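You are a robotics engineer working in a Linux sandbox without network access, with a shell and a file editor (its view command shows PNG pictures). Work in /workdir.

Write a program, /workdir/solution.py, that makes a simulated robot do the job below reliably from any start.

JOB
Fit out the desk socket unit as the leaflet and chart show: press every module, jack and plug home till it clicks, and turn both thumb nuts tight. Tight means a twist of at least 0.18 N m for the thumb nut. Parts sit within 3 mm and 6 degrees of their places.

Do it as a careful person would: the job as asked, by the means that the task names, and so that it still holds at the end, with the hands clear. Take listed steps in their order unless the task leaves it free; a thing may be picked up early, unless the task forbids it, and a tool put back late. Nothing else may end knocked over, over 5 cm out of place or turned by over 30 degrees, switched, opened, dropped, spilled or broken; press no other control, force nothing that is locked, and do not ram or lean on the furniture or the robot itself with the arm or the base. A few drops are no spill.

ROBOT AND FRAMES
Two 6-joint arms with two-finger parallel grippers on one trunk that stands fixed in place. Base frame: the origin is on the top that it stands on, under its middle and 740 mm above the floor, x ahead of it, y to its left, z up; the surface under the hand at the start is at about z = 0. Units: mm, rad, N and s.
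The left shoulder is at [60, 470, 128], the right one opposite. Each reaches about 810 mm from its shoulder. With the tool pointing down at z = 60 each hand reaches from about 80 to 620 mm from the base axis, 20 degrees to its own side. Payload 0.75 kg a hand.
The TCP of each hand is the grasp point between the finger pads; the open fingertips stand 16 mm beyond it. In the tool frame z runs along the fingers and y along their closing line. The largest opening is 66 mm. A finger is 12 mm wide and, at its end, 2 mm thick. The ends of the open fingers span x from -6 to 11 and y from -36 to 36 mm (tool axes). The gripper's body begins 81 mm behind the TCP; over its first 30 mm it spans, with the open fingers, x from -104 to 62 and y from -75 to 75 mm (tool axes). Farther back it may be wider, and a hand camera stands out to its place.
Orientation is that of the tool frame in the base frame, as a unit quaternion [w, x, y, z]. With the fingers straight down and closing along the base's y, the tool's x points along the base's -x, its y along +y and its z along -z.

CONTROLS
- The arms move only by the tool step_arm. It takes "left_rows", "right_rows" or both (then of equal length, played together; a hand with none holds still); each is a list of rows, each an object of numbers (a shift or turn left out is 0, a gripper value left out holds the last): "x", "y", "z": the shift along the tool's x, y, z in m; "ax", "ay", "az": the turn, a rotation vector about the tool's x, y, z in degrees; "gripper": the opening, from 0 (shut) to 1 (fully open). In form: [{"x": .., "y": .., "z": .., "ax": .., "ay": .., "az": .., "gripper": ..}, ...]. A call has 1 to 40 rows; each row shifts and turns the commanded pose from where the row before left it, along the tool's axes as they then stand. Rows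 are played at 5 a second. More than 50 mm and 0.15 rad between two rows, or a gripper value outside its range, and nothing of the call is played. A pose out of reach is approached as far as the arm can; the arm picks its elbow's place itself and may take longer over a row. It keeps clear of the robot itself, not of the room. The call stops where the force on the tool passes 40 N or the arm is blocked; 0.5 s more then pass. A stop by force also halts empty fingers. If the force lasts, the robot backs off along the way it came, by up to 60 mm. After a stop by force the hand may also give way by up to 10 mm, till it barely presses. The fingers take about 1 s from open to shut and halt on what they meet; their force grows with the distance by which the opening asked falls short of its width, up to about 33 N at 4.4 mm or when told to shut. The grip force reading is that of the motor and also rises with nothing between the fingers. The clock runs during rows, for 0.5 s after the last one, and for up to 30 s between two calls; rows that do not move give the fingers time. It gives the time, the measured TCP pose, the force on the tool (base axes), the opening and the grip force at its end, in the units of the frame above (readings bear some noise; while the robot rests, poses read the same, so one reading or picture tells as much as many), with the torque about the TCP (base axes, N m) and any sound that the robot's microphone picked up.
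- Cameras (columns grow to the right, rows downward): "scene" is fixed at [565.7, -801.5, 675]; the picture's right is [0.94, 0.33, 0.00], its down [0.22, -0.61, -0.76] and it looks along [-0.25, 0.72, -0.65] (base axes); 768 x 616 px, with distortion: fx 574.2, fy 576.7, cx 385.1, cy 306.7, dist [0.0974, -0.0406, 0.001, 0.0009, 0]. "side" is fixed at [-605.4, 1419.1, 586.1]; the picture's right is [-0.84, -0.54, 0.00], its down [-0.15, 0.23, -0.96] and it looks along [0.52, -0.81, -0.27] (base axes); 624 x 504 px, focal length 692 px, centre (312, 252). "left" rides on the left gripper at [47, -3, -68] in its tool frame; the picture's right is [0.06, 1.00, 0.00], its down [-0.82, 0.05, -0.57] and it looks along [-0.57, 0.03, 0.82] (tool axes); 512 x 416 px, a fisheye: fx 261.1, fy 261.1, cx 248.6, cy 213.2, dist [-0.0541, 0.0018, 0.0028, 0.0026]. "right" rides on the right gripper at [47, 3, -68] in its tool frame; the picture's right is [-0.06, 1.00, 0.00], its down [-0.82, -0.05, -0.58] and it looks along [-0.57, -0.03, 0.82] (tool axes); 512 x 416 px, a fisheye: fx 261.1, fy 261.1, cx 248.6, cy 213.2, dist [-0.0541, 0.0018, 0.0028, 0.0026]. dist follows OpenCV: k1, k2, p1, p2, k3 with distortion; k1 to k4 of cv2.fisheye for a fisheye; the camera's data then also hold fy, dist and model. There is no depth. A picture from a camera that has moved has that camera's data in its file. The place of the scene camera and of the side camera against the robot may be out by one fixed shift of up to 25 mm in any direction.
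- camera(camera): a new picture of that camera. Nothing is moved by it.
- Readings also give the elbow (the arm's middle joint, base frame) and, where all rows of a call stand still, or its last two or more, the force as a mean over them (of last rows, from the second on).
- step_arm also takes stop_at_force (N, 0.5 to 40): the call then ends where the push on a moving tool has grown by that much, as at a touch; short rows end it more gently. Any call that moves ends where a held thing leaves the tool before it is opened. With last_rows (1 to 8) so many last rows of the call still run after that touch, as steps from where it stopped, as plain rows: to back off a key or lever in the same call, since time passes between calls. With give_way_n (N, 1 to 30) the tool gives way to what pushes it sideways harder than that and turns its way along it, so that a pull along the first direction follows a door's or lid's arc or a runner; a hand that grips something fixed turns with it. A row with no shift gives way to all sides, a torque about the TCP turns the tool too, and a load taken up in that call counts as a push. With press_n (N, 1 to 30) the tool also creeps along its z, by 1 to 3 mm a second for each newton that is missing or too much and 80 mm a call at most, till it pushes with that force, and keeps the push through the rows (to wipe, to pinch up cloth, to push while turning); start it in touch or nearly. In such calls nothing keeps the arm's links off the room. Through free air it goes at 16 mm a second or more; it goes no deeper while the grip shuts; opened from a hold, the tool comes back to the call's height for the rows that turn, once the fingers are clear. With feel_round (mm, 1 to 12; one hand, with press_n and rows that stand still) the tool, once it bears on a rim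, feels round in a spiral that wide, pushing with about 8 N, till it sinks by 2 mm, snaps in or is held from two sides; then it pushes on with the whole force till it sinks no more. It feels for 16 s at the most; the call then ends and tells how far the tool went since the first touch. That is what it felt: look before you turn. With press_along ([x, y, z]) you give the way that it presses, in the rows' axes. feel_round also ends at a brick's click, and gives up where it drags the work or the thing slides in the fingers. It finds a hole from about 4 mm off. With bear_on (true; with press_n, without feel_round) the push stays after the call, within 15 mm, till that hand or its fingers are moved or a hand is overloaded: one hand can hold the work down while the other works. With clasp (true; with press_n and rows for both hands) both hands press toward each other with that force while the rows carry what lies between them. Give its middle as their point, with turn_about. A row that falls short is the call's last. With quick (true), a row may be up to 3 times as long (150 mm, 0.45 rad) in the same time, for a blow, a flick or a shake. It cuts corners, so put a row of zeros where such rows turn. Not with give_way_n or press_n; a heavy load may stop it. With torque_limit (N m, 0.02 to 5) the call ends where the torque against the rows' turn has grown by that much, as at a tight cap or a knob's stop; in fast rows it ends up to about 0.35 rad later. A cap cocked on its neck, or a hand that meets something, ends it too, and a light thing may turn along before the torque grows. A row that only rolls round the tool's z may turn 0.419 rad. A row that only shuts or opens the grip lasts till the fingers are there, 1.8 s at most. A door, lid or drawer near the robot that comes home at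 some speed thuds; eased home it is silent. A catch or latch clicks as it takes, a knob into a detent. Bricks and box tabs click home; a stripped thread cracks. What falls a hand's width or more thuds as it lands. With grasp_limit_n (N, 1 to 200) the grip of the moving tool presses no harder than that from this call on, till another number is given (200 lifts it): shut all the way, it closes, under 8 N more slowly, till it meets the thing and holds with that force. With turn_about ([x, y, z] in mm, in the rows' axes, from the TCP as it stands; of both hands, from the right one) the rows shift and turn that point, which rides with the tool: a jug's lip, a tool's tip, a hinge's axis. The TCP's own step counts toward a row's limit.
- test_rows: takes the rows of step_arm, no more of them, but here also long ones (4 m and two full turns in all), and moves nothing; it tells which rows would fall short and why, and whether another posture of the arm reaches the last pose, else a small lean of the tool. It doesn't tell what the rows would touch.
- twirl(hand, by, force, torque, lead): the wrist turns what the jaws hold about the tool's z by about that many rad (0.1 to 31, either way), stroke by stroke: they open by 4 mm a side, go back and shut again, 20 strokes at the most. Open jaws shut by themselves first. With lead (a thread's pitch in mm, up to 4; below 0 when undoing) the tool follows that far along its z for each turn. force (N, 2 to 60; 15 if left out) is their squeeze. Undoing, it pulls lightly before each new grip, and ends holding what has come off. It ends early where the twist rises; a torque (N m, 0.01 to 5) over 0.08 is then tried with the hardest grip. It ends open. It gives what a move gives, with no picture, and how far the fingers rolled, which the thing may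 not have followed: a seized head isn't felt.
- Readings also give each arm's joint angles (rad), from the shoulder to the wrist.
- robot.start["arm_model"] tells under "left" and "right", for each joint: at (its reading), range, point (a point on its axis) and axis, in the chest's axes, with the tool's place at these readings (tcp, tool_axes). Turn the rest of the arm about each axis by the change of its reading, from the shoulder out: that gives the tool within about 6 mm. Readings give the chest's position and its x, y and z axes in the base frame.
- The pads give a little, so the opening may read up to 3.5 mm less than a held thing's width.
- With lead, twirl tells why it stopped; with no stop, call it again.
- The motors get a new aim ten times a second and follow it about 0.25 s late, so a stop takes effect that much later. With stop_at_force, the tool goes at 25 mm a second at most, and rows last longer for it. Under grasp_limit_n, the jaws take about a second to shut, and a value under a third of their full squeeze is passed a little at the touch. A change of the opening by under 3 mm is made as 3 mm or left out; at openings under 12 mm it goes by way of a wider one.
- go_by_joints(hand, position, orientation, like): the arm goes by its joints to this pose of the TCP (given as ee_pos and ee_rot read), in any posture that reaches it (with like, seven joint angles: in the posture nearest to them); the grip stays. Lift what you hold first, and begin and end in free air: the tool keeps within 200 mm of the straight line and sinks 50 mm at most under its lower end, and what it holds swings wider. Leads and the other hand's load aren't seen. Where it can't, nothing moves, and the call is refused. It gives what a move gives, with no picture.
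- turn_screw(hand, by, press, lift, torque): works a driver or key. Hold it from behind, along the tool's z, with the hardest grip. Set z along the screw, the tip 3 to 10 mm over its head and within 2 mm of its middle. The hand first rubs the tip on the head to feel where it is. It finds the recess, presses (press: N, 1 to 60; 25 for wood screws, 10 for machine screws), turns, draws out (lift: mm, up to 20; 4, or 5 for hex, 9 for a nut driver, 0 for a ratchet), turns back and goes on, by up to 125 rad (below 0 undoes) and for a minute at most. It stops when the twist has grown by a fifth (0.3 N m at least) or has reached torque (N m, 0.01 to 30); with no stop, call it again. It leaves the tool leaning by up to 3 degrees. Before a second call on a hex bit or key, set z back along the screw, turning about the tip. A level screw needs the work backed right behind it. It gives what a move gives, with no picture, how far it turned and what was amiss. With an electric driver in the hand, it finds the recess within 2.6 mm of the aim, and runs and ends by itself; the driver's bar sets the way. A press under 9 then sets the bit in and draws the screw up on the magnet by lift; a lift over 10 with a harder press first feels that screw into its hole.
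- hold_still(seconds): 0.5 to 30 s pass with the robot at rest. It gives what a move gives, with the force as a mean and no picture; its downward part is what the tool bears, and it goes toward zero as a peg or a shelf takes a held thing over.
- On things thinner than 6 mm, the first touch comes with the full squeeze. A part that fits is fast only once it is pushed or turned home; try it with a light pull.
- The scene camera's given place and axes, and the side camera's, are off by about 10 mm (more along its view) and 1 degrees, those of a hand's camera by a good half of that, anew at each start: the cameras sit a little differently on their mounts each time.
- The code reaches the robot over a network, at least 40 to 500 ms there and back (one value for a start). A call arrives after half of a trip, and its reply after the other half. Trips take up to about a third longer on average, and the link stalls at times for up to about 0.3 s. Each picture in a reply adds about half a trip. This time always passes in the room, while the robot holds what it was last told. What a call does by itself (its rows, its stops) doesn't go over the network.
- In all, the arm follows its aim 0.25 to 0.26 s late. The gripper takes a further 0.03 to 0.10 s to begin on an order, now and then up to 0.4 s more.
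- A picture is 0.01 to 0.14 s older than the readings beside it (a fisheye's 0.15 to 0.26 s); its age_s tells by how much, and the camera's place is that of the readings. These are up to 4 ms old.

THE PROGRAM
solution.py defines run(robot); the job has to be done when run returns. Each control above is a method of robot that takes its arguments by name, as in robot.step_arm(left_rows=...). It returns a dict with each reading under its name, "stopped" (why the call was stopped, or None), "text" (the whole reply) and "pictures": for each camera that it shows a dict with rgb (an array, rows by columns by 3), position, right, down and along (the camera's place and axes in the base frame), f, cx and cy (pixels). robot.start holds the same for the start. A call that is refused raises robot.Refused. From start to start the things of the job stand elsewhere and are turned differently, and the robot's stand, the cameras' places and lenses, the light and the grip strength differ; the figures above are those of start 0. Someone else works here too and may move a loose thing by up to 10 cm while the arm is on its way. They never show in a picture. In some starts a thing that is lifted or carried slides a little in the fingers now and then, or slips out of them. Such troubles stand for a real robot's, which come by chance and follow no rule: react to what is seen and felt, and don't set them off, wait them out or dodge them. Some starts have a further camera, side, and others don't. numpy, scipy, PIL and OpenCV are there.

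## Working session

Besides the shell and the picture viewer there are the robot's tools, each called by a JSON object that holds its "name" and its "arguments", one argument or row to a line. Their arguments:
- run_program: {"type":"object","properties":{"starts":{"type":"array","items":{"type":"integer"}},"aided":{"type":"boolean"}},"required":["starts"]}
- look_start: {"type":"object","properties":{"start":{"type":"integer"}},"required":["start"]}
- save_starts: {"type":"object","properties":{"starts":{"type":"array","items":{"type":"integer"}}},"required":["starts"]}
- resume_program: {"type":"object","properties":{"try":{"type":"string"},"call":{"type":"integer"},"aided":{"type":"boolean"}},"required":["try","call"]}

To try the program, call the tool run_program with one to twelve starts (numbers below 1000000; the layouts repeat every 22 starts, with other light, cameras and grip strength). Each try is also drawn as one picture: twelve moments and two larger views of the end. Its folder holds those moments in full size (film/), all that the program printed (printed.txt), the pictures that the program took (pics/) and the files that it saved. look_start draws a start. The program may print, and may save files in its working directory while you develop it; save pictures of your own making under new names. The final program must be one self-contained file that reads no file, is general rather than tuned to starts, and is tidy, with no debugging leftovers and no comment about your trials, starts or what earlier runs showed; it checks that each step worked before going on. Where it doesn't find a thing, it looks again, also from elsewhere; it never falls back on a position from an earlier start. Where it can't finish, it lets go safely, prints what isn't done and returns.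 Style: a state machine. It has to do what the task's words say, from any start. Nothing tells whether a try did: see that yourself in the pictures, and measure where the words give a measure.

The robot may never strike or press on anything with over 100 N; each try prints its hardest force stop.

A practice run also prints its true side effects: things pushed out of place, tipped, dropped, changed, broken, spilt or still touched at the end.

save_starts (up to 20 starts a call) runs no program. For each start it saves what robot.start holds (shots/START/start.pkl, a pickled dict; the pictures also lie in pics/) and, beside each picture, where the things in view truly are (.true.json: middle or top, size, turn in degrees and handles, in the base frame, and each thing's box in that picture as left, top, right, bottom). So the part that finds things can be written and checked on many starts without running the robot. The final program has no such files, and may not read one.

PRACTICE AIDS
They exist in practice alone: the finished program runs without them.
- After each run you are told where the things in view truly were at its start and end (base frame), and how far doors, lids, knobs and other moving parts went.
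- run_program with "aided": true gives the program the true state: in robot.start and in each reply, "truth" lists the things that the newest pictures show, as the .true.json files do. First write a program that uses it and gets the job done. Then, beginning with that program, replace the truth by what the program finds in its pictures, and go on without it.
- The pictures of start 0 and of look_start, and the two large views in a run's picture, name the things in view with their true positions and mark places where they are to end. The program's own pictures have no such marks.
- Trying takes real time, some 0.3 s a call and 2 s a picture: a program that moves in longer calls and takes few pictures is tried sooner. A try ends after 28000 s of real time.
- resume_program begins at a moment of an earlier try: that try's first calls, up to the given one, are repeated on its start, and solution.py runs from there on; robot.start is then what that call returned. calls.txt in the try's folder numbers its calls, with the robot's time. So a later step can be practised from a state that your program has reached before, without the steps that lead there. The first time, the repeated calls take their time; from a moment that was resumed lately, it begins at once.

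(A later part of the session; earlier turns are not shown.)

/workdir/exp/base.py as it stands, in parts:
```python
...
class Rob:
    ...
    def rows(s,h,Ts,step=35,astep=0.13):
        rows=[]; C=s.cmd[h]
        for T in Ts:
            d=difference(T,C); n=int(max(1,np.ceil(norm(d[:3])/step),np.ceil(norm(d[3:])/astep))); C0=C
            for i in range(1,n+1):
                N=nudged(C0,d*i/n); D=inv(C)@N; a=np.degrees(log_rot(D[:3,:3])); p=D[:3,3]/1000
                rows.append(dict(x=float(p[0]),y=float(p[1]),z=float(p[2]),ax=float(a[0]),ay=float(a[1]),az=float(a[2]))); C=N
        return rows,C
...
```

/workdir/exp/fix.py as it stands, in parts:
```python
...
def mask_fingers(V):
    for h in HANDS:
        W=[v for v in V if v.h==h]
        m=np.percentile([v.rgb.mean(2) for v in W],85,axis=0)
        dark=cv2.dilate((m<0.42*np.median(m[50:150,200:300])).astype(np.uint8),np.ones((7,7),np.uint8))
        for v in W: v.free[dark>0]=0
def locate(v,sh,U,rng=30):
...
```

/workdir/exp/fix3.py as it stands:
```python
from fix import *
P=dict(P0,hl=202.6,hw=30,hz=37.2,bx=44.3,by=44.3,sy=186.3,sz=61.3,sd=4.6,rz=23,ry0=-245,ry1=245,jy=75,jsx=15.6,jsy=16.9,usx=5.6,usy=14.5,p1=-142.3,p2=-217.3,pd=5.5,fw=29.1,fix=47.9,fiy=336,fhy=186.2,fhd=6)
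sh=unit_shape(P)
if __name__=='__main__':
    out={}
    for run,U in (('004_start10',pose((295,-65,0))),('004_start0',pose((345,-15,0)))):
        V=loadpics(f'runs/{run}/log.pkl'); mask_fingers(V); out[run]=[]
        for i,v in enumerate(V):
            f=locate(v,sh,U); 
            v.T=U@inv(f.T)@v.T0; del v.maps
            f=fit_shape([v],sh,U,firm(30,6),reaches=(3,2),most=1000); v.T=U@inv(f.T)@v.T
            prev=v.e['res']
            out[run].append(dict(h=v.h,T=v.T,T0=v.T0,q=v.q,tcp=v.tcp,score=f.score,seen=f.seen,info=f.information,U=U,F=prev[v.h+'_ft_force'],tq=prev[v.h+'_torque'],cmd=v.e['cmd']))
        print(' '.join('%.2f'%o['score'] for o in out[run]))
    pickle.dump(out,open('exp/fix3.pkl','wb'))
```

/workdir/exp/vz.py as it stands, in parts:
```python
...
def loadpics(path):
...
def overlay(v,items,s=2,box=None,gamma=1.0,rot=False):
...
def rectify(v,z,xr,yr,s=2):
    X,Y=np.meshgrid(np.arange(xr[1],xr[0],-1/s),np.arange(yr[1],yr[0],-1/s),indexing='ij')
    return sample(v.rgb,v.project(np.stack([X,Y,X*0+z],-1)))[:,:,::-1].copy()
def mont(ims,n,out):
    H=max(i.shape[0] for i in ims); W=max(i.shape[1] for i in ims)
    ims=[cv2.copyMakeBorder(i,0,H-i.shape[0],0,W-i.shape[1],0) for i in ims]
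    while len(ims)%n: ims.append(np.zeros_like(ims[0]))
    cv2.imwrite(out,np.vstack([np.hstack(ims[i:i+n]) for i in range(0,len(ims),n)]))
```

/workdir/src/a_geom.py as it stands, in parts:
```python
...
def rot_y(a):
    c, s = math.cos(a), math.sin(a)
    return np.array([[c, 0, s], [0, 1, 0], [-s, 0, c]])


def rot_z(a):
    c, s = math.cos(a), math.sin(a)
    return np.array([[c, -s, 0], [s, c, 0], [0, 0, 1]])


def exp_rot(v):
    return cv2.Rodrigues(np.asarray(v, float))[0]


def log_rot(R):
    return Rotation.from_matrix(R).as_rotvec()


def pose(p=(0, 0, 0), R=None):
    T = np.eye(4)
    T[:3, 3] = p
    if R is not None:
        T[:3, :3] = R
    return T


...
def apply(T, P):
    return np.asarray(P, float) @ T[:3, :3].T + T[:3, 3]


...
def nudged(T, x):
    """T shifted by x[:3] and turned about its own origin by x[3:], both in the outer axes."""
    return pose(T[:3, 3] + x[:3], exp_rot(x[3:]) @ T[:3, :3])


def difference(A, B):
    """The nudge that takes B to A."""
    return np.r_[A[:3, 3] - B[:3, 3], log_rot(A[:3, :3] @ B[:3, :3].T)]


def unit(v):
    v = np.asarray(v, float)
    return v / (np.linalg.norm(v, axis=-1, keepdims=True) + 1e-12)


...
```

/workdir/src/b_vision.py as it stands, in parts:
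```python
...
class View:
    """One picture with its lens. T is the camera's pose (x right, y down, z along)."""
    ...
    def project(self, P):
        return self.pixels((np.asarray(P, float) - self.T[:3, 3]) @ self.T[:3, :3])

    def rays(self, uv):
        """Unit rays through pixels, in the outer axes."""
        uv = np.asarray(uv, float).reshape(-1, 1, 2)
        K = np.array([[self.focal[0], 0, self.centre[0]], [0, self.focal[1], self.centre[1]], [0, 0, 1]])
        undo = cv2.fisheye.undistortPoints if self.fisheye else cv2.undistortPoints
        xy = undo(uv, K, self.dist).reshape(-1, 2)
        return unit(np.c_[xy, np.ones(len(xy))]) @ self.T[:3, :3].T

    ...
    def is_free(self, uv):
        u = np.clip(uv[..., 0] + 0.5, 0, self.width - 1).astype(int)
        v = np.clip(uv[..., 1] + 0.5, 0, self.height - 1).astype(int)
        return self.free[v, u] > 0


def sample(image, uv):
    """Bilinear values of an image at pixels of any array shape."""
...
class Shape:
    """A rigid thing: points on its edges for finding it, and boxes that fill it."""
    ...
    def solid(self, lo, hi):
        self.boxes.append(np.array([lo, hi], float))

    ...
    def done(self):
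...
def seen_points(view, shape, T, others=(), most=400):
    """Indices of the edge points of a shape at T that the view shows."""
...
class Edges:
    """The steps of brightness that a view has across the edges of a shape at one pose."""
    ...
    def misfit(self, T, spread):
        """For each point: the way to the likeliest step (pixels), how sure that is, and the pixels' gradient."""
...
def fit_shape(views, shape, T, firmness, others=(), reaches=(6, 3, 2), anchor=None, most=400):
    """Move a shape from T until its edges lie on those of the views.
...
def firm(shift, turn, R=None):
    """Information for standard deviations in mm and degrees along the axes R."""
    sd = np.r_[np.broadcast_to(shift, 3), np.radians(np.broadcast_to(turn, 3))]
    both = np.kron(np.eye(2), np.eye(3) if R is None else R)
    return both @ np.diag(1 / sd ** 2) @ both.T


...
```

```bash
cd /workdir
cat > src/c_arm.py <<'E'


# ---------------------------------------------------------------- the arms' geometry and its errors

SIDE = {"left": 1, "right": -1}
UPPER, FOREARM, WRIST = np.array([60.0, 0, 300]), 300.0, 199.75
JOINT_LOW = np.array([-1.12, -1.70, 0.30, -2.95, -1.72, -2.95])
JOINT_HIGH = np.array([1.32, 1.17, 2.65, 2.95, 2.10, 2.95])
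USUAL = np.array([0.6, 0.3, 1.3, 0, 1.5, 0])
ERROR_SD = np.r_[np.radians([1.0, 1.0, 1.0, 2.0, 2.0, 2.0]), np.radians([0.01, 0.1, 0.15, 0.4, 0.5, 1.0]), np.radians([0.2] * 6),
                 [4, 4, 4], np.radians([0.5] * 3), [3, 3, 3], np.radians([0.45] * 3)]


def shoulder(hand):
    return np.array([60.0, 470.0 * SIDE[hand], 128.0])


def chain(hand, q):
    """A point on each joint's axis, the axes, and the tool's pose, for an arm without errors."""
    s, foot = -SIDE[hand], shoulder(hand)
    R0 = rot_z(s * q[0])
    elbow = foot + R0 @ rot_y(q[1]) @ UPPER
    R2 = R0 @ rot_y(q[1] + q[2])
    wrist = elbow + R2[:, 2] * FOREARM
    R3 = R2 @ rot_z(s * q[3])
    R = R3 @ rot_y(q[4]) @ rot_z(s * q[5])
    return (np.array([foot, foot, elbow, wrist, wrist, wrist]),
            np.array([s * EZ, R0[:, 1], R0[:, 1], s * R2[:, 2], R3[:, 1], s * R[:, 2]]), pose(wrist + R[:, 2] * WRIST, R))


def forward(hand, q):
    return chain(hand, q)[2]


def backward(hand, T):
    """The joint angles (elbow up, wrist bent down) for a tool pose, or None."""
    s = -SIDE[hand]
    w = T[:3, 3] - T[:3, 2] * WRIST - shoulder(hand)
    upper, offset = math.hypot(UPPER[0], UPPER[2]), math.atan2(UPPER[0], UPPER[2])
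    c = (w @ w - upper ** 2 - FOREARM ** 2) / (2 * upper * FOREARM)
    if abs(c) > 1:
        return None
    bend, swing = math.acos(c), math.atan2(w[1], w[0])
    lean = math.atan2(math.hypot(w[0], w[1]), w[2]) - math.atan2(FOREARM * math.sin(bend), upper + FOREARM * c)
    M = (rot_z(swing) @ rot_y(lean + bend)).T @ T[:3, :3]
    return np.array([s * swing, lean - offset, bend + offset, s * math.atan2(M[1, 2], M[0, 2]),
                     math.acos(min(1, max(-1, M[2, 2]))), s * math.atan2(M[2, 1], -M[2, 0])])


def weight_torques(points, axes, T):
    """Roughly what the arm's own weight asks of each joint, in N m."""
    centres = np.array([0.3 * points[1] + 0.7 * points[2], 0.45 * points[2] + 0.55 * points[3], apply(T, (-10, 0, -110))])
    loads = np.array([0.8, 1.0, 0.9]) * 9.81e-3 * (np.arange(6)[:, None] <= (1, 2, 5))
    levers = (loads[:, :, None] * (centres - points[:, None])).sum(1)
    return levers[:, 0] * axes[:, 1] - levers[:, 1] * axes[:, 0]


class Geometry:
    """Where an arm's tool and camera truly are at given joint readings.

    The errors are each joint's offset, sag and scale, the stand's shift and turn, and those of the camera's mount."""

    def __init__(self, hand, mount):
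        self.hand, self.given_mount = hand, mount
        self.set_errors(np.zeros(len(ERROR_SD)))

    def set_errors(self, x):
        self.errors = x
        self.stand = nudged(pose(shoulder(self.hand)), x[18:24]) @ pose(-shoulder(self.hand))
        self.unstand = inv(self.stand)
        self.mount = nudged(self.given_mount, x[24:30])

    def joint_error(self, q):
        x = self.errors
        return x[:6] + x[6:12] * weight_torques(*chain(self.hand, q)) + x[12:18] * (q - USUAL)

    def tool(self, q):
        return self.stand @ forward(self.hand, q + self.joint_error(q))

    def joints(self, T, exact=True):
        """The readings that put the tool at T, or None."""
        q = backward(self.hand, self.unstand @ T)
        if q is None:
            return None
        guess = q - self.errors[:6]
        return q - self.joint_error(q - self.joint_error(guess)) if exact else guess

    def slopes(self, q, about):
        """The tool's pose, and how each error nudges a thing that rides with the camera at the point about."""
        load = weight_torques(*chain(self.hand, q))
        points, axes, T = chain(self.hand, q + self.joint_error(q))
        points, axes, T = apply(self.stand, points), axes @ self.stand[:3, :3].T, self.stand @ T

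        def turning(axes, points):
            return np.vstack([np.cross(axes, about - points).T, axes.T])

        joints, tool_axes = turning(axes, points), T[:3, :3].T
        return T, np.hstack([joints, joints * load, joints * (q - USUAL), np.eye(6)[:, :3], turning(np.eye(3), points[0]),
                             np.vstack([tool_axes.T, np.zeros((3, 3))]), turning(tool_axes, (T @ self.mount)[:3, 3])])


def loosened(information, lever, shift, turn):
    """The information on a pose that remains if the camera, at lever from it, is unsure by shift (mm) and turn (degrees)."""
    carry = np.eye(6)
    carry[:3, 3:] = np.cross(np.eye(3), -np.asarray(lever, float)).T
    spread = carry @ np.linalg.inv(firm(shift, turn)) @ carry.T
    return np.linalg.inv(np.linalg.inv(information + 1e-6 * np.eye(6)) + spread)


class Calibration:
    """Learns the errors of both arms, and at first the unit's place, from views of the unit and of the fingers."""

    def __init__(self, geometries, unit_pose):
        self.geometries, self.unit, self.unit_free = geometries, unit_pose, True
        self.sightings = {hand: [] for hand in HANDS}
        self.mounts = {}

    def add(self, view, fit):
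        information = loosened(fit.information * 0.25, view.T[:3, 3] - fit.T[:3, 3], 0.2, 0.06)
        kept = self.sightings[view.hand]
        kept.append((view.q, inv(view.T) @ fit.T, information))
        if len(kept) > 50:
            del kept[12]

    def solve(self, rounds=1):
        n = len(ERROR_SD)
        for _ in range(rounds):
            H = np.diag(np.r_[1 / ERROR_SD ** 2, 1 / ERROR_SD ** 2, np.full(3, 1e-4 if self.unit_free else 1e12)])
            g = -H @ np.r_[self.geometries["left"].errors, self.geometries["right"].errors, 0, 0, 0]
            for k, hand in enumerate(HANDS):
                geometry, own = self.geometries[hand], np.r_[k * n:k * n + n, 2 * n:2 * n + 3]
                for q, seen, information in self.sightings[hand]:
                    T, J = geometry.slopes(q, self.unit[:3, 3])
                    J = np.c_[J, -np.eye(6)[:, (0, 1, 5)]]
                    r = difference(self.unit, T @ geometry.mount @ seen)
                    trust = 1 / (1 + r @ information @ r / 40)
                    H[np.ix_(own, own)] += J.T @ information @ J * trust
                    g[own] += J.T @ information @ r * trust
                if hand in self.mounts:
                    mount, information = self.mounts[hand]
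                    own = slice(k * n + 24, k * n + 30)
                    H[own, own] += information
                    g[own] += information @ difference(mount, geometry.mount)
            step = np.linalg.solve(H, g)
            for k, hand in enumerate(HANDS):
                self.geometries[hand].set_errors(self.geometries[hand].errors + step[k * n:k * n + n])
            self.unit = nudged(self.unit, np.r_[step[-3:-1], 0, 0, 0, step[-1]])
E
cat > exp/cal.py <<'E'
from fix3 import *
from ba import bundle
_sh=sh
exec(open('/workdir/src/c_arm.py').read())
def mount0(V,h):
    W=[v for v in V if v.h==h]; Ms=[inv(pose(v.tcp[:3,3],fk(h,v.q)[:3,:3]))@v.T0 for v in W]
    return pose(np.median([M[:3,3] for M in Ms],0),Rotation.from_matrix([M[:3,:3] for M in Ms]).mean().as_matrix())
def calibrate(V,U,use=None,verbose=True):
    G={h:Geometry(h,mount0(V,h)) for h in HANDS}; C=Calibration(G,U)
    for v in V: v.hand=v.h; v.q=backward(v.h,v.T0@inv(G[v.h].given_mount))
    def place():
        for v in V: v.tool=G[v.h].tool(v.q); v.T=v.tool@G[v.h].mount
    for i,v in enumerate(V):
        if v.tag=='cal':
            place(); f=locate(v,_sh,C.unit); v.__dict__.pop('maps',0)
            if f.score>.55: C.add(v,f); C.solve(3)
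    for rep in range(2):
        place(); C.sightings={h:[] for h in HANDS}
        for i,v in enumerate(V):
            if use is not None and i not in use: continue
            f=fit_shape([v],_sh,C.unit,firm(3,1),reaches=(5,3,2)); v.f=f
            if f.score>.5 and f.seen>100: C.sightings[v.h].append((v.q,inv(v.T)@f.T,loosened(f.information*.25,v.T[:3,3]-f.T[:3,3],.2,.06)))
        C.solve(4)
    place()
    if verbose:
      for h in HANDS:
        x=G[h].errors; chi=[(lambda r:r@I@r)(difference(C.unit,G[h].tool(q)@G[h].mount@S)) for q,S,I in C.sightings[h]]
        print(h,len(chi),'chi2 med %.1f max %.0f'%(np.median(chi),max(chi)),'off',np.degrees(x[:6]),'sag',np.degrees(x[6:12]),'gain',np.degrees(x[12:18]),'\n   base',x[18:21],np.degrees(x[21:24]),'mount',x[24:27],np.degrees(x[27:]),G[h].mount[:3,3])
      print(C.unit[:3,3],np.degrees(log_rot(C.unit[:3,:3])))
    return G,C
if __name__=='__main__':
    out={}
    for run,U,use in (('008_start0',pose((345,-15,0)),range(79)),('005_start22',pose((345,-15,0)),list(range(31))+list(range(50,56))),('005_start0',pose((345,-15,0)),list(range(31))+list(range(50,56)))):
        V=loadpics(f'runs/{run}/log.pkl'); mask_fingers(V); G,C=calibrate(V,U,use)
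        out[run]=dict(T=[v.T for v in V],tool=[v.tool for v in V],unit=C.unit,mount={h:G[h].mount for h in HANDS})
    pickle.dump(out,open('exp/cal.pkl','wb'))
E
time python exp/cal.py
```

```text
left 17 chi2 med 1.1 max 6 off [ 0.25  0.06  0.02 -2.75  1.17 -0.04] sag [ 0.    0.03 -0.   -0.06 -0.27 -0.19] gain [ 0.01 -0.06  0.13  0.04  0.06  0.  ] 
   base [ 0.04  0.47 -3.85] [ 0.24 -0.66 -0.06] mount [-1.68 -0.01 -1.79] [-0.05  0.08  0.  ] [ 44.74  -3.48 -71.33]
right 39 chi2 med 1.8 max 28 off [ 0.3   0.16 -0.04  0.6  -1.28 -4.32] sag [ 0.   -0.   -0.03  0.02 -0.12 -0.07] gain [-0.01  0.11  0.06  0.16  0.08  0.02] 
   base [-0.04 -0.47 -3.31] [-0.06 -0.35  0.07] mount [-3.77 -0.15 -4.44] [ 0.34  0.16 -0.22] [ 42.54   2.74 -73.31]
[346.06 -10.95   0.  ] [0.   0.   0.58]
left 24 chi2 med 1.7 max 5 off [ 0.38  0.28  0.2  -2.82  0.94  0.52] sag [ 0.   -0.01  0.01 -0.02 -0.04  0.03] gain [ 0.02  0.01  0.03  0.05  0.08 -0.01] 
   base [-0.03  1.17 -2.37] [ 0.14 -0.6  -0.1 ] mount [-0.98  2.04 -2.32] [ 0.46 -0.07 -0.06] [ 45.08  -0.3  -71.75]
right 6 chi2 med 0.8 max 1 off [ 0.35  0.21 -0.08  0.58 -1.36 -4.76] sag [ 0.    0.01 -0.01  0.09 -0.05  0.01] gain [ 0.11 -0.01  0.1  -0.02 -0.01  0.03] 
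   base [ 0.03 -1.17  0.56] [ 0.01 -0.5   0.09] mount [-1.91  4.78 -4.14] [-0.7  -0.5  -0.33] [ 46.09   7.22 -72.6 ]
[345.34 -10.54   0.  ] [0.   0.   0.44]
left 23 chi2 med 1.4 max 4 off [ 0.31  0.06  0.4  -2.82  1.07 -0.02] sag [ 0.    0.01 -0.02  0.03 -0.08  0.02] gain [ 0.12  0.04  0.04  0.01  0.06 -0.01] 
   base [ 0.12  0.75 -3.43] [ 0.11 -0.61 -0.08] mount [-1.7  -0.27 -1.09] [-0.13  0.07  0.01] [ 44.29  -3.03 -70.57]
right 6 chi2 med 0.6 max 1 off [ 0.44  0.02 -0.13  0.59 -1.27 -4.  ] sag [ 0.    0.03  0.    0.09 -0.14  0.01] gain [0.07 0.01 0.08 0.   0.03 0.02] 
   base [-0.12 -0.75 -1.38] [ 0.03 -0.47  0.11] mount [-3.8   0.13 -2.49] [ 0.33  0.16 -0.21] [ 43.82   2.03 -71.44]
[344.9 -10.4   0. ] [0.   0.   0.47]
real	0m28.352s
user	0m26.051s
sys	0m2.140s
```

```bash
cd /workdir; cat > exp/data.py <<'E'
from cal import *
CAL=pickle.load(open('/workdir/exp/cal.pkl','rb'))
def load(run,mask=True):
    V=loadpics(f'/workdir/runs/{run}/log.pkl')
    if mask: mask_fingers(V)
    for v,T,t in zip(V,CAL[run]['T'],CAL[run]['tool']): v.T=T; v.tool=t
    return V
def tri(pairs):
    A=np.zeros((3,3)); b=np.zeros(3)
    for o,d in pairs: M=np.eye(3)-np.outer(d,d); A+=M; b+=M@o
    return np.linalg.solve(A,b)
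E
cat > /tmp/a.py <<'E'
import sys; sys.path.insert(0,'/workdir/exp')
from data import *
V=load('008_start0',False); M=CAL['008_start0']['mount']['right']
a,b=V[73],V[76]; a.T=b.T=M
P1=dict(A=(192,193),B=(200,218),D=(175,240),E=(124,447),s1=(24,401),s2=(66,437),s3=(101,461)); P2=dict(A=(272,187),B=(275,213),D=(261,234),E=(224,466),s1=(150,443),s2=(187,472),s3=(212,490))
for k in P1: print(k,tri([(M[:3,3]+(0,v.w/2,0),v.rays(np.array(P[k])/1.2)[0]) for v,P in ((a,P1),(b,P2))]))
ims=[overlay(V[i],[],3,(0,130,270,416),gamma=.45) for i in (73,75)]
mont(ims,2,'v/a.png')
E
python /tmp/a.py
```

```text
A [ 8.25  0.46 11.65]
B [-1.87  0.24 14.29]
D [ 0.72 -2.02 -2.89]
E [-20.82  -8.27 -56.53]
s1 [ 11.16  -7.78 -63.67]
s2 [ -0.85  -7.73 -63.7 ]
s3 [-12.94  -7.61 -63.76]
```

View /workdir/v/a.png

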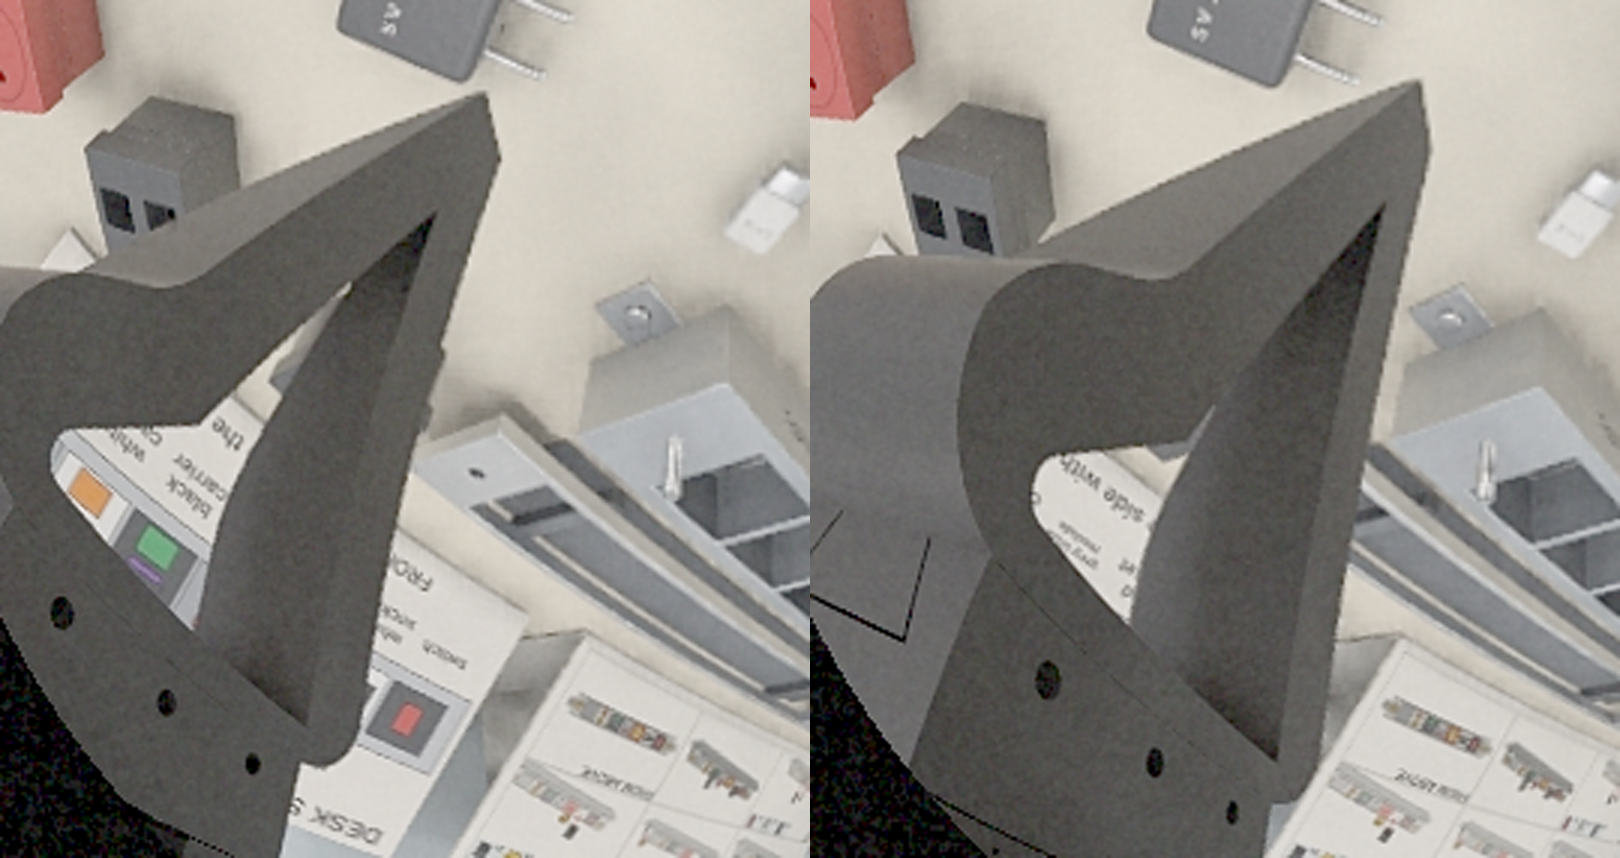

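```bash
cd /workdir; cat > exp/fing.py <<'E'
from data import *
V=load('008_start0',False); Ms=CAL['008_start0']['mount']; M=Ms['right']
a=V[73]; a.T=M
px=dict(A=(487,95),B=(500,158),C=(370,680),K=(190,285),L=(80,273),D=(435,212),F=(205,417),G=(70,430),H=(65,490),E=(308,725),I=(200,632),s1=(62,612),s2=(166,702),s3=(252,764))
P=dict(y0=-1.3,sl=0.1,t0=1.5,t1=16)
for k,u in px.items():
    d=a.rays((np.array(u)+.5)/3-.5+(0,130))[0]; o=M[:3,3]+(0,a.w/2,0); n=np.array([0,1,-P['sl']]); t=(P['y0']-o@n)/(d@n); p=o+t*d; P[k+'x'],P[k+'z']=p[0],p[2]
def finger(p,w):
    s=Shape(2.0)
    for sg in (-1,1):
        def pt(k,t=0): return (p[k+'x'],sg*(w/2-p['y0']-p['sl']*p[k+'z']+t),p[k+'z'])
        n=-sg*EY
        for a,b in ('AB','BC','DF','FG','HI'): 
            A,B=np.array(pt(a)),np.array(pt(b)); N=int({'AB':8,'BC':40,'DF':20,'FG':10,'HI':14}[a+b])
            for i in range(N): s.rows.append(np.r_[A+(B-A)*(i+.5)/N,unit(B-A),n,n,1,0])
        A,B=np.array(pt('A',p['t0'])),np.array(pt('K',p['t1']))
        for i in range(30): s.rows.append(np.r_[A+(B-A)*(i+.5)/30,unit(B-A),n,n,1,0])
        for k in ('s1','s2','s3'):
            for an in np.arange(8)*np.pi/4: s.rows.append(np.r_[pt(k)+np.array([np.cos(an),0,np.sin(an)])*p.get('sr',1.1),-np.sin(an),0,np.cos(an),n,n,1,0])
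    s.solid((0,0,-500),(1,1,-499)); return s.done()
P['sr']=1.1
def bundle2(P,free,obs,reaches):
    P=dict(P); k=len(free)
    for reach in reaches:
        S=np.eye(k)*.05; b=np.zeros(k); keep=[]
        for o in obs:
            H=np.zeros((6+k,6+k)); g=np.zeros(6+k); H[:6,:6]=o['firm']; g[:6]=o['firm']@difference(np.eye(4),o['T']); T=o['T']; sc=[]
            for v in o['views']:
                sh=finger(P,v.w); D=np.array([(finger({**P,n:P[n]+1e-4},v.w).points-sh.points)/1e-4 for n in free]) if v.w not in cache.setdefault(reach,{}) else cache[reach][v.w]; cache[reach][v.w]=D
                idx=seen_points(v,sh,T,(),1000); e=Edges(v,sh,T,idx,reach); gap,tr,gr,Pw=e.misfit(T,max(reach*.5,.8))
                J=np.c_[gr,np.cross(Pw-T[:3,3],gr),np.einsum('knj,nj->nk',D[:,idx],gr@T[:3,:3])]; w=tr*e.weight
                H+=J.T@(J*w[:,None]); g+=J.T@(gap*w); sc.append(w.sum()/e.weight.sum())
            o['sc']=np.mean(sc)
            Hi=np.linalg.inv(H[:6,:6]); S+=H[6:,6:]-H[6:,:6]@Hi@H[:6,6:]; b+=g[6:]-H[6:,:6]@Hi@g[:6]; keep.append((Hi,H[:6,6:],g[:6]))
        d=np.linalg.solve(S,b)
        for o,(Hi,B,g) in zip(obs,keep): o['T']=nudged(o['T'],Hi@(g-B@d))
        for n,x in zip(free,d): P[n]+=x
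    return P
cache={}
obs=[]
for h,ids in (('right',(73,74,75,76)),('left',(19,20,21,22))):
    for i in ids: V[i].T=Ms[h]
    obs.append(dict(views=[V[i] for i in ids],T=np.eye(4),firm=firm(.5,.3)))
free=['y0','sl','t0','t1','sr','Ax','Az','Bx','Bz','Cx','Dx','Fx','Fz','Gz','Hz','Iz','s1x','s1z','s2x','s2z','s3x','s3z']
P=bundle2(P,free,obs,(6,5,4,3,3,2,2,2))
for o in obs: print(o['sc'],o['T'][:3,3],np.degrees(log_rot(o['T'][:3,:3])))
print({k:round(float(x),2) for k,x in P.items()})
mont([overlay(V[i],[(finger(P,V[i].w),o['T'])],1.6,(0,130,512,416),gamma=.5) for i,o in ((73,obs[0]),(22,obs[1]))],1,'v/a.png')
# mean over starts
M0={'left':pose((46.6,-2.9,-69),exp_rot(np.radians([-28.15,-26.5,83.55]))),'right':pose((46.6,2.9,-69),exp_rot(np.radians([-26.88,-28.6,90.22])))}
sh=finger(P,65.9); X=[]
for s in range(40):
    st=pickle.load(open(f'shots/{s}/start.pkl','rb'))
    for h in HANDS:
        v=View(st['pictures'][h]); v.T=M0[h]; best=None
        for d in [(0,0,0)]+list(np.eye(3)*4)+list(-np.eye(3)*4):
            f=fit_shape([v],sh,pose(d),firm(4,.6),reaches=(14,9,5,3,2),anchor=np.eye(4))
            if best is None or f.score>best.score: best=f
        m=difference(inv(best.T)@M0[h],M0[h]); X.append(np.r_[best.score,m[:3],np.degrees(m[3:])])
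X=np.array(X); print(np.sort(X[:,0])[:12]); g=X[:,0]>.45
for k in (0,1): print(X[k::2][g[k::2]].mean(0),X[k::2][g[k::2]].std(0))
print(X[:2],X[44:46])
pickle.dump(P,open('exp/fingerP.pkl','wb'))
E
time python exp/fing.py
```

```text
0.7054175119763089 [0.39 0.16 0.3 ] [ 0.1  -0.12 -0.18]
0.7052212472606096 [ 0.42 -0.38 -0.14] [-0.01 -0.21 -0.35]
{'y0': -1.46, 'sl': 0.1, 't0': 1.88, 't1': 16.25, 'Ax': 7.59, 'Az': 14.04, 'Bx': -2.6, 'Bz': 14.04, 'Cx': -25.33, 'Cz': -48.05, 'Kx': 17.75, 'Kz': -39.16, 'Lx': 24.78, 'Lz': -47.27, 'Dx': 1.16, 'Dz': -4.37, 'Fx': 9.18, 'Fz': -45.22, 'Gx': 18.08, 'Gz': -54.62, 'Hx': 15.84, 'Hz': -57.7, 'Ex': -18.38, 'Ez': -56.93, 'Ix': -0.91, 'Iz': -57.55, 's1x': 10.79, 's1z': -63.92, 's2x': -1.28, 's2z': -63.9, 's3x': -13.42, 's3z': -63.88, 'sr': 1.0}
[0.25 0.26 0.27 0.28 0.29 0.29 0.29 0.3  0.31 0.31 0.33 0.33]
[ 0.67 -0.56  0.19 -1.42 -0.07  0.17 -0.  ] [0.09 2.41 2.76 2.58 0.33 0.29 0.29]
[ 0.68  0.48  0.64 -0.36 -0.14  0.07 -0.13] [0.06 2.6  2.17 2.25 0.33 0.43 0.32]
[[ 0.71 -2.64 -0.25 -2.21 -0.15  0.2   0.13]
 [ 0.42 -3.   -0.37  4.69  0.22  0.33 -0.06]] [[ 0.46 -1.31  2.37 -3.73  0.38  0.15  0.51]
 [ 0.37 -1.67  4.97  0.94 -0.35 -0.32  0.01]]
real	0m19.647s
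user	0m19.112s
sys	0m0.439s
```

View /workdir/v/a.png

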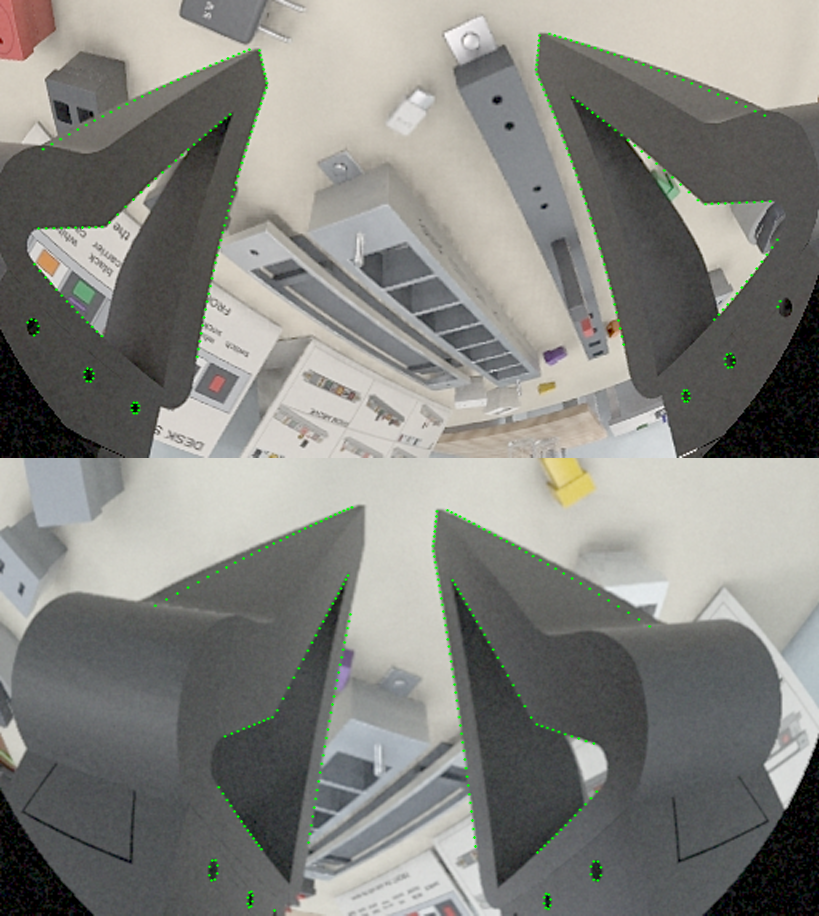

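```bash
cd /workdir; cat >> exp/data.py <<'E'
TRUE=dict(switch=(444,-270,24),wsocket=(434,233,21),rsocket=(464,-457,21),usb=(73,151,21),bcarrier=(453,-371,21),wcarrier=(415,333,21),blank=(104,253,21),yellow=(339,371,9),purple=(292,197,9),orange=(198,174,9),green=(142,-95,9),stick=(235,5,40),receiver=(283,-248,4),video=(235,-95,50),charger=(322,-352,12),plug=(151,-9,20),nut=(121,-142,5))
def where(run,name): return apply(CAL[run]['unit'],np.array(TRUE[name])-(345,-15,0))
def zoom(v,p,r,items=(),size=300,gamma=.6):
    c=v.project(p); k=norm(v.project(p+v.T[:3,0]*r)-c); k=max(int(k),8)
    return cv2.resize(overlay(v,list(items),size/2/k,(int(c[0])-k,int(c[1])-k,int(c[0])+k,int(c[1])+k),gamma=gamma,rot=True),(size,size))
def good_views(V,p,r,maxd=170):
    out=[]
    for i,v in enumerate(V):
        d=norm(v.T[:3,3]-p)
        if d<maxd and v.is_free(v.project(p+np.vstack([np.eye(3),-np.eye(3)])*r)).all(): out.append(i)
    return out
E
cat > /tmp/a.py <<'E'
import sys; sys.path.insert(0,'/workdir/exp')
from data import *
run='008_start0'; V=load(run)[:79]; ims=[]
for name,r,n in (('switch',40,3),('bcarrier',40,3),('rsocket',40,2),('green',20,4),('charger',42,2),('plug',28,2),('receiver',20,2),('stick',28,1),('video',40,1)):
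    p=where(run,name); ids=good_views(V,p,r*.5)
    el=lambda i: unit(V[i].T[:3,3]-p)[2]+norm(V[i].T[:3,3]-p)/500
    ids.sort(key=el); print(name,ids); ims+=[zoom(V[i],p,r,size=280) for i in ids[:n]]
mont(ims,5,'v/a.png')
E
python /tmp/a.py
```

```text
switch [50, 49, 51, 52, 48]
bcarrier [60, 50, 55, 54, 56, 52, 58, 57, 53]
rsocket [55, 60, 61, 59, 57, 62, 58]
green [37, 14, 33, 17, 36, 34, 31, 35, 32]
charger [45, 44, 46, 47, 43]
plug [16, 15, 14, 11, 18, 13, 17]
receiver [45, 40, 39, 41, 38, 42, 69, 71]
stick [17, 11, 10, 64, 13, 9, 12, 3, 67]
video [32, 12, 65, 64, 66, 67, 63, 28]
```

View /workdir/v/a.png

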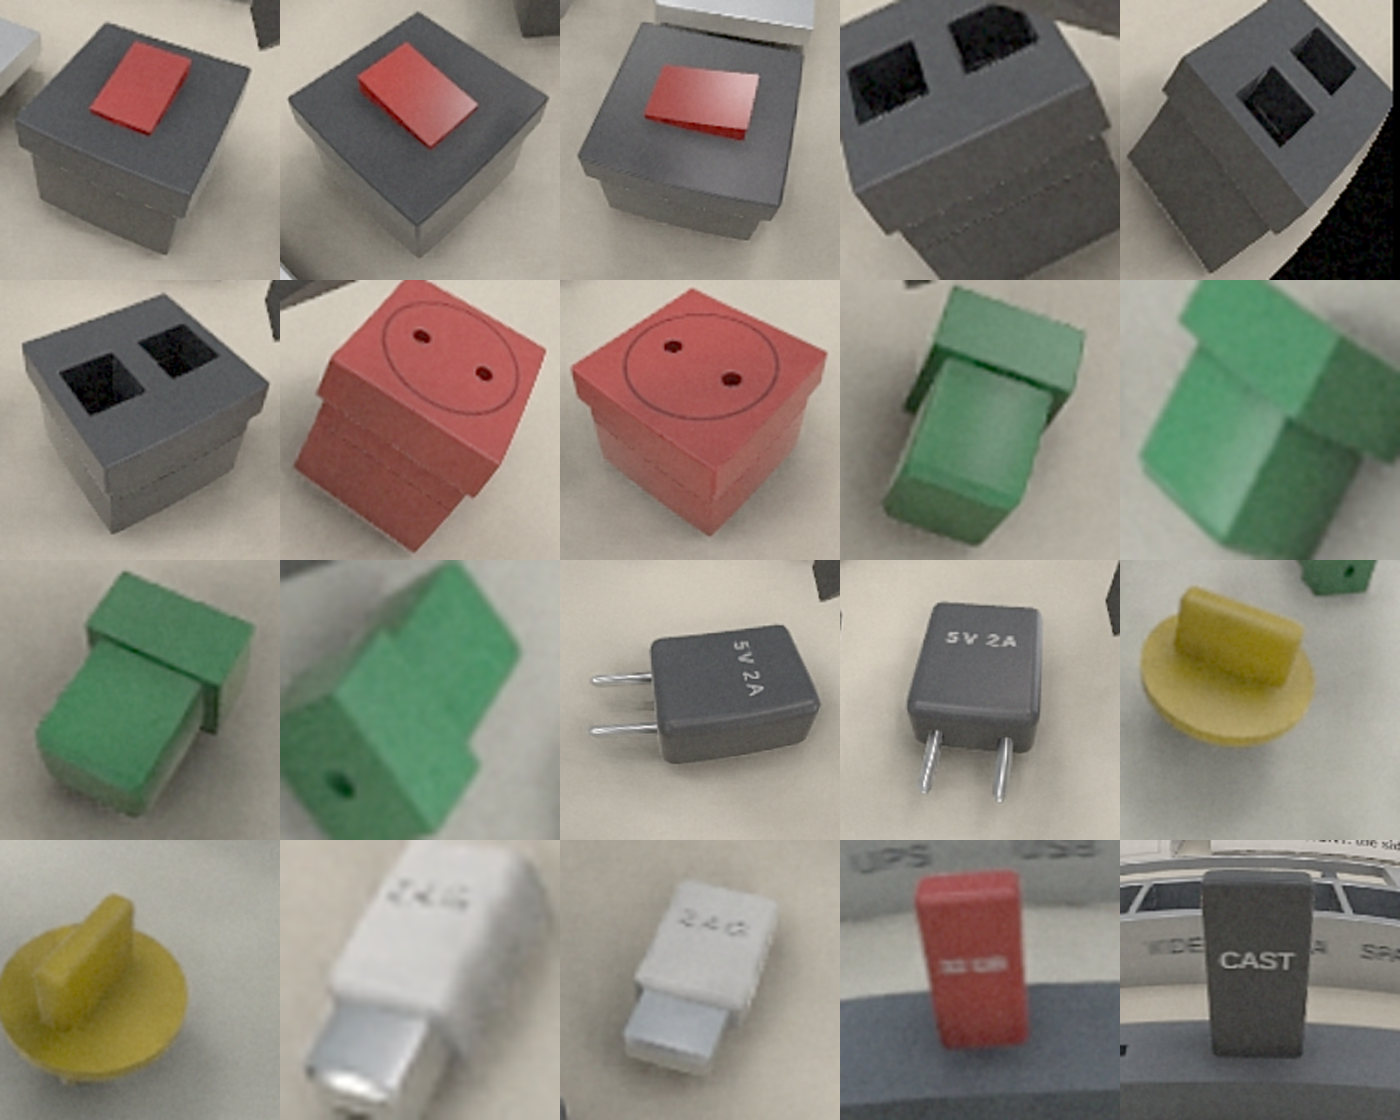

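```bash
cd /workdir; cat > /tmp/a.py <<'E'
import sys; sys.path.insert(0,'/workdir/exp')
from data import *
O=pickle.load(open('exp/fix3.pkl','rb'))
V=loadpics('runs/004_start0/log.pkl'); mask_fingers(V)
for v,o in zip(V,O['004_start0']): v.T=pose((-345,15,0))@o['T']; v.ok=o['score']>.6
V=[v for v in V if v.ok]
W=load('008_start0')[:79]
for v in W: v.T=inv(CAL['008_start0']['unit'])@v.T
V+=W
def grid(x0,a,ys,ss):
    S,Y=np.meshgrid(ss,ys,indexing='ij'); return np.stack([x0+S*np.cos(a),Y,S*np.sin(a)],-1)
def cost(x0,a,ys,ss):
    P=grid(x0,a,ys,ss); I=[];M=[]
    for v in V:
        uv=v.project(P); m=v.is_free(uv)&(norm(P-v.T[:3,3],axis=-1)<330)
        if m.mean()<.1: continue
        g=sample(v.tone[:,:,1],uv); g=g-cv2.GaussianBlur(g,(0,0),3); I.append(g*m); M.append(m)
    I=np.array(I);M=np.array(M); return ((I.sum(0)**2-(I**2).sum(0))/np.maximum(M.sum(0),1)).sum()/((I**2).sum())
for ys in (np.arange(250,-50,-3.),np.arange(-120,-420,-3.)):
    R=[(cost(x0,rad(a),ys,np.arange(10,130,3.)),x0,a) for x0 in range(130,230,6) for a in range(40,76,5)]; _,x0,a=max(R)
    R=[(cost(x,rad(b),ys,np.arange(10,130,3.)),x,b) for x in np.arange(x0-6,x0+7,1.5) for b in np.arange(a-5,a+5.1,1)]; print(max(R)); _,x0,a=max(R)
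P=grid(x0,rad(a),np.arange(380,-520,-.6),np.arange(330,-15,-.6)); acc=0; ws=0
for v in V:
    uv=v.project(P); d=P-v.T[:3,3]; r=norm(d,axis=-1); c=np.abs(d@[np.sin(rad(a)),0,-np.cos(rad(a))])/r
    w=(v.is_free(uv)*(c*(200/r)**2)**5)[...,None]; im=sample(v.rgb,uv).astype(np.float32); acc=acc+im*w; ws=ws+w
cv2.imwrite('v/a.png',(255*(acc/(ws+1e-12)/255)**.8)[:,:,::-1].astype(np.uint8))
E
time python /tmp/a.py
```

```text
(np.float64(0.6316453674051395), np.float64(173.5), np.float64(57.0))
(np.float64(0.5915896867487962), np.float64(208.0), np.float64(61.0))
real	1m0.654s
user	0m58.756s
sys	0m1.679s
```

View /workdir/v/a.png

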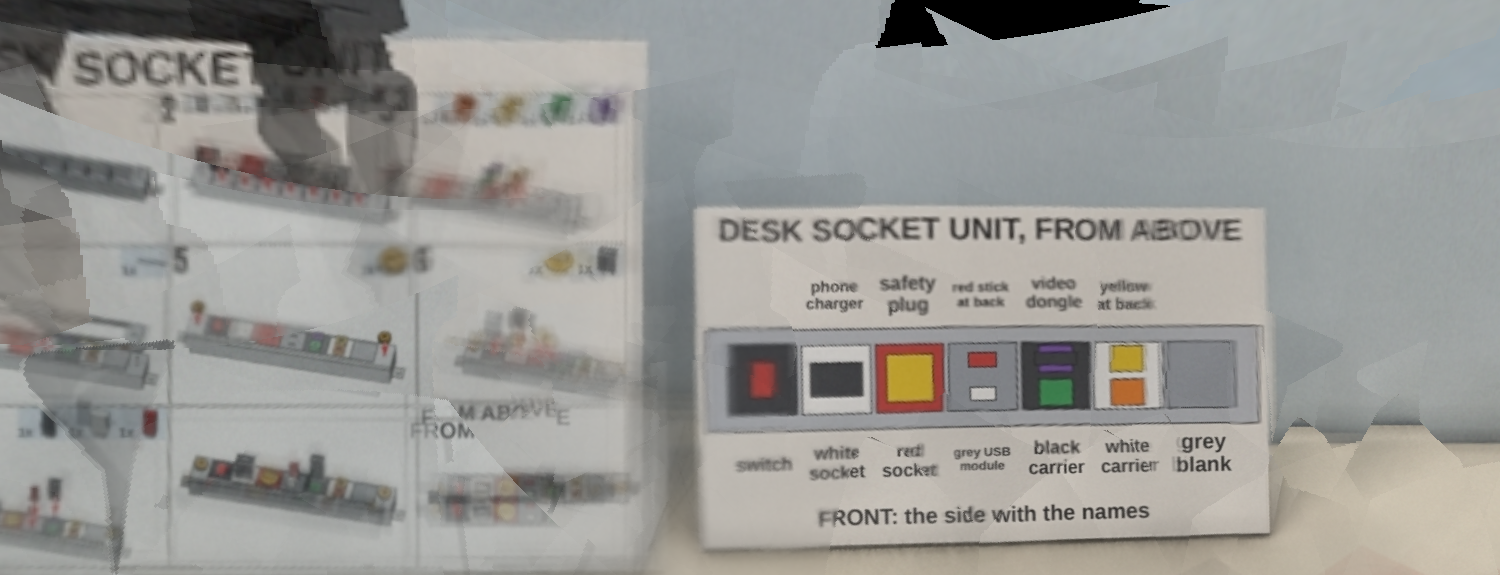

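```bash
cd /workdir; cat > /tmp/a.py <<'E'
import sys; sys.path.insert(0,'/workdir/exp')
from data import *
import json
ims=[]
for s in range(22):
    st=pickle.load(open(f'shots/{s}/start.pkl','rb')); v=View(st['pictures']['scene'])
    tr=json.load(open(f'shots/{s}/pics/000_scene.true.json')); 
    if s==0: print(str(tr)[:300])
    L=tr if isinstance(tr,list) else tr['things']
    fr=[t for t in L if 'frame' in str(t.get('name',t))][0]; U=pose(np.array(fr['middle'])*(1,1,0)-(100,0,0))
    f=locate(v,_sh if '_sh' in dir() else sh,U); v.T=U@inv(f.T)@v.T
    im=rectify(v,0,(U[0,3]+60,700),(-640,640),.3).copy()
    for x in (500,550,600): cv2.line(im,(0,int((700-x)*.3)),(8,int((700-x)*.3)),(0,0,255),1)
    cv2.line(im,(0,int((700-U[0,3]-170)*.3)),(400,int((700-U[0,3]-170)*.3)),(0,255,0),1)
    im=cv2.copyMakeBorder(im,0,105-im.shape[0],0,0,0)
    cv2.putText(im,'%d: %d %d'%(s,U[0,3],U[1,3]),(2,12),0,.4,(0,0,255)); ims.append(im)
mont(ims,3,'v/a.png')
E
time python /tmp/a.py
```

```text
{'time_s': 0.0, 'things': [{'name': 'top frame', 'centre': [445.0, -15.0, 17.0], 'size': [406.0, 58.0, 10.0], 'yaw': -90.0, 'tilt': 0, 'foot_top_z': [12.0, 22.0], 'box': [417, 248, 503, 404]}, {'name': 'switch module', 'centre': [444.0, -270.0, 24.0], 'size': [47.0, 47.0, 48.0], 'yaw': -92.0, 'tilt'Traceback (most recent call last):
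  File "/tmp/a.py", line 10, in <module>
    fr=[t for t in L if 'frame' in str(t.get('name',t))][0]; U=pose(np.array(fr['middle'])*(1,1,0)-(100,0,0))
                                                                             ~~^^^^^^^^^^
KeyError: 'middle'

real	0m1.202s
user	0m0.849s
sys	0m0.095s
```

View /workdir/v/a.png

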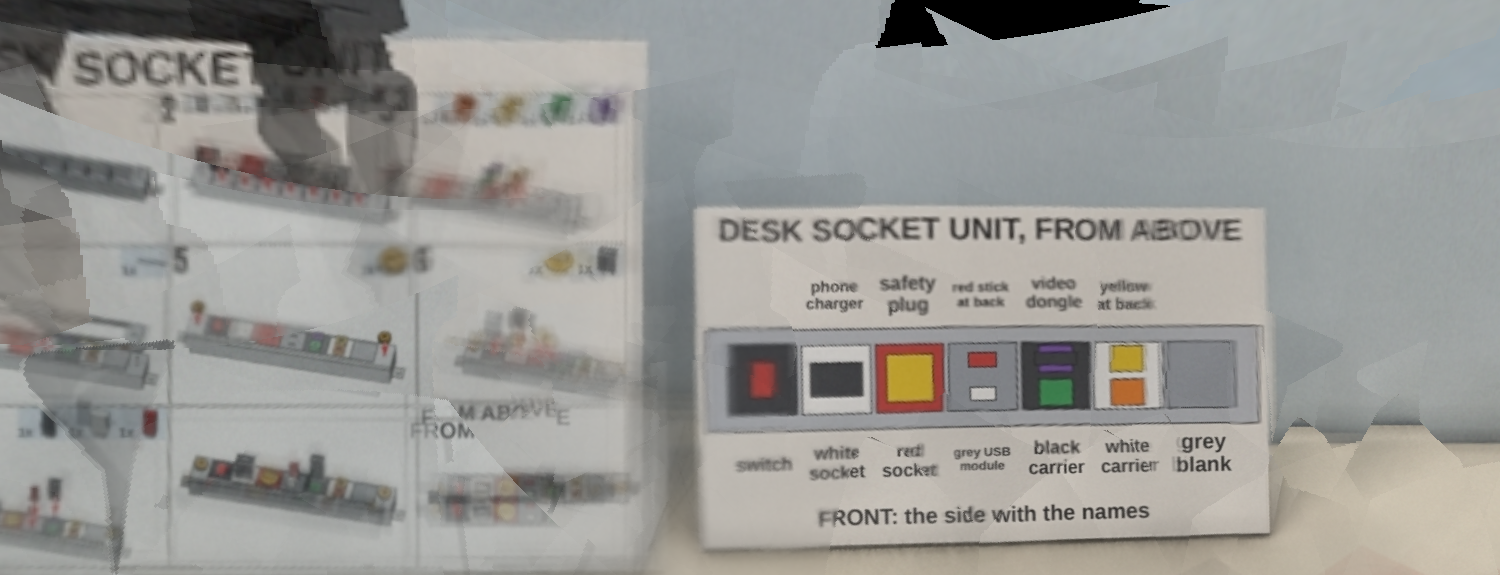

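```bash
cd /workdir; sed -i "s/fr\['middle'\]/fr['centre']/; /if s==0: print/d" /tmp/a.py; time python /tmp/a.py
```

```text
real	0m11.636s
user	0m9.475s
sys	0m0.652s
```

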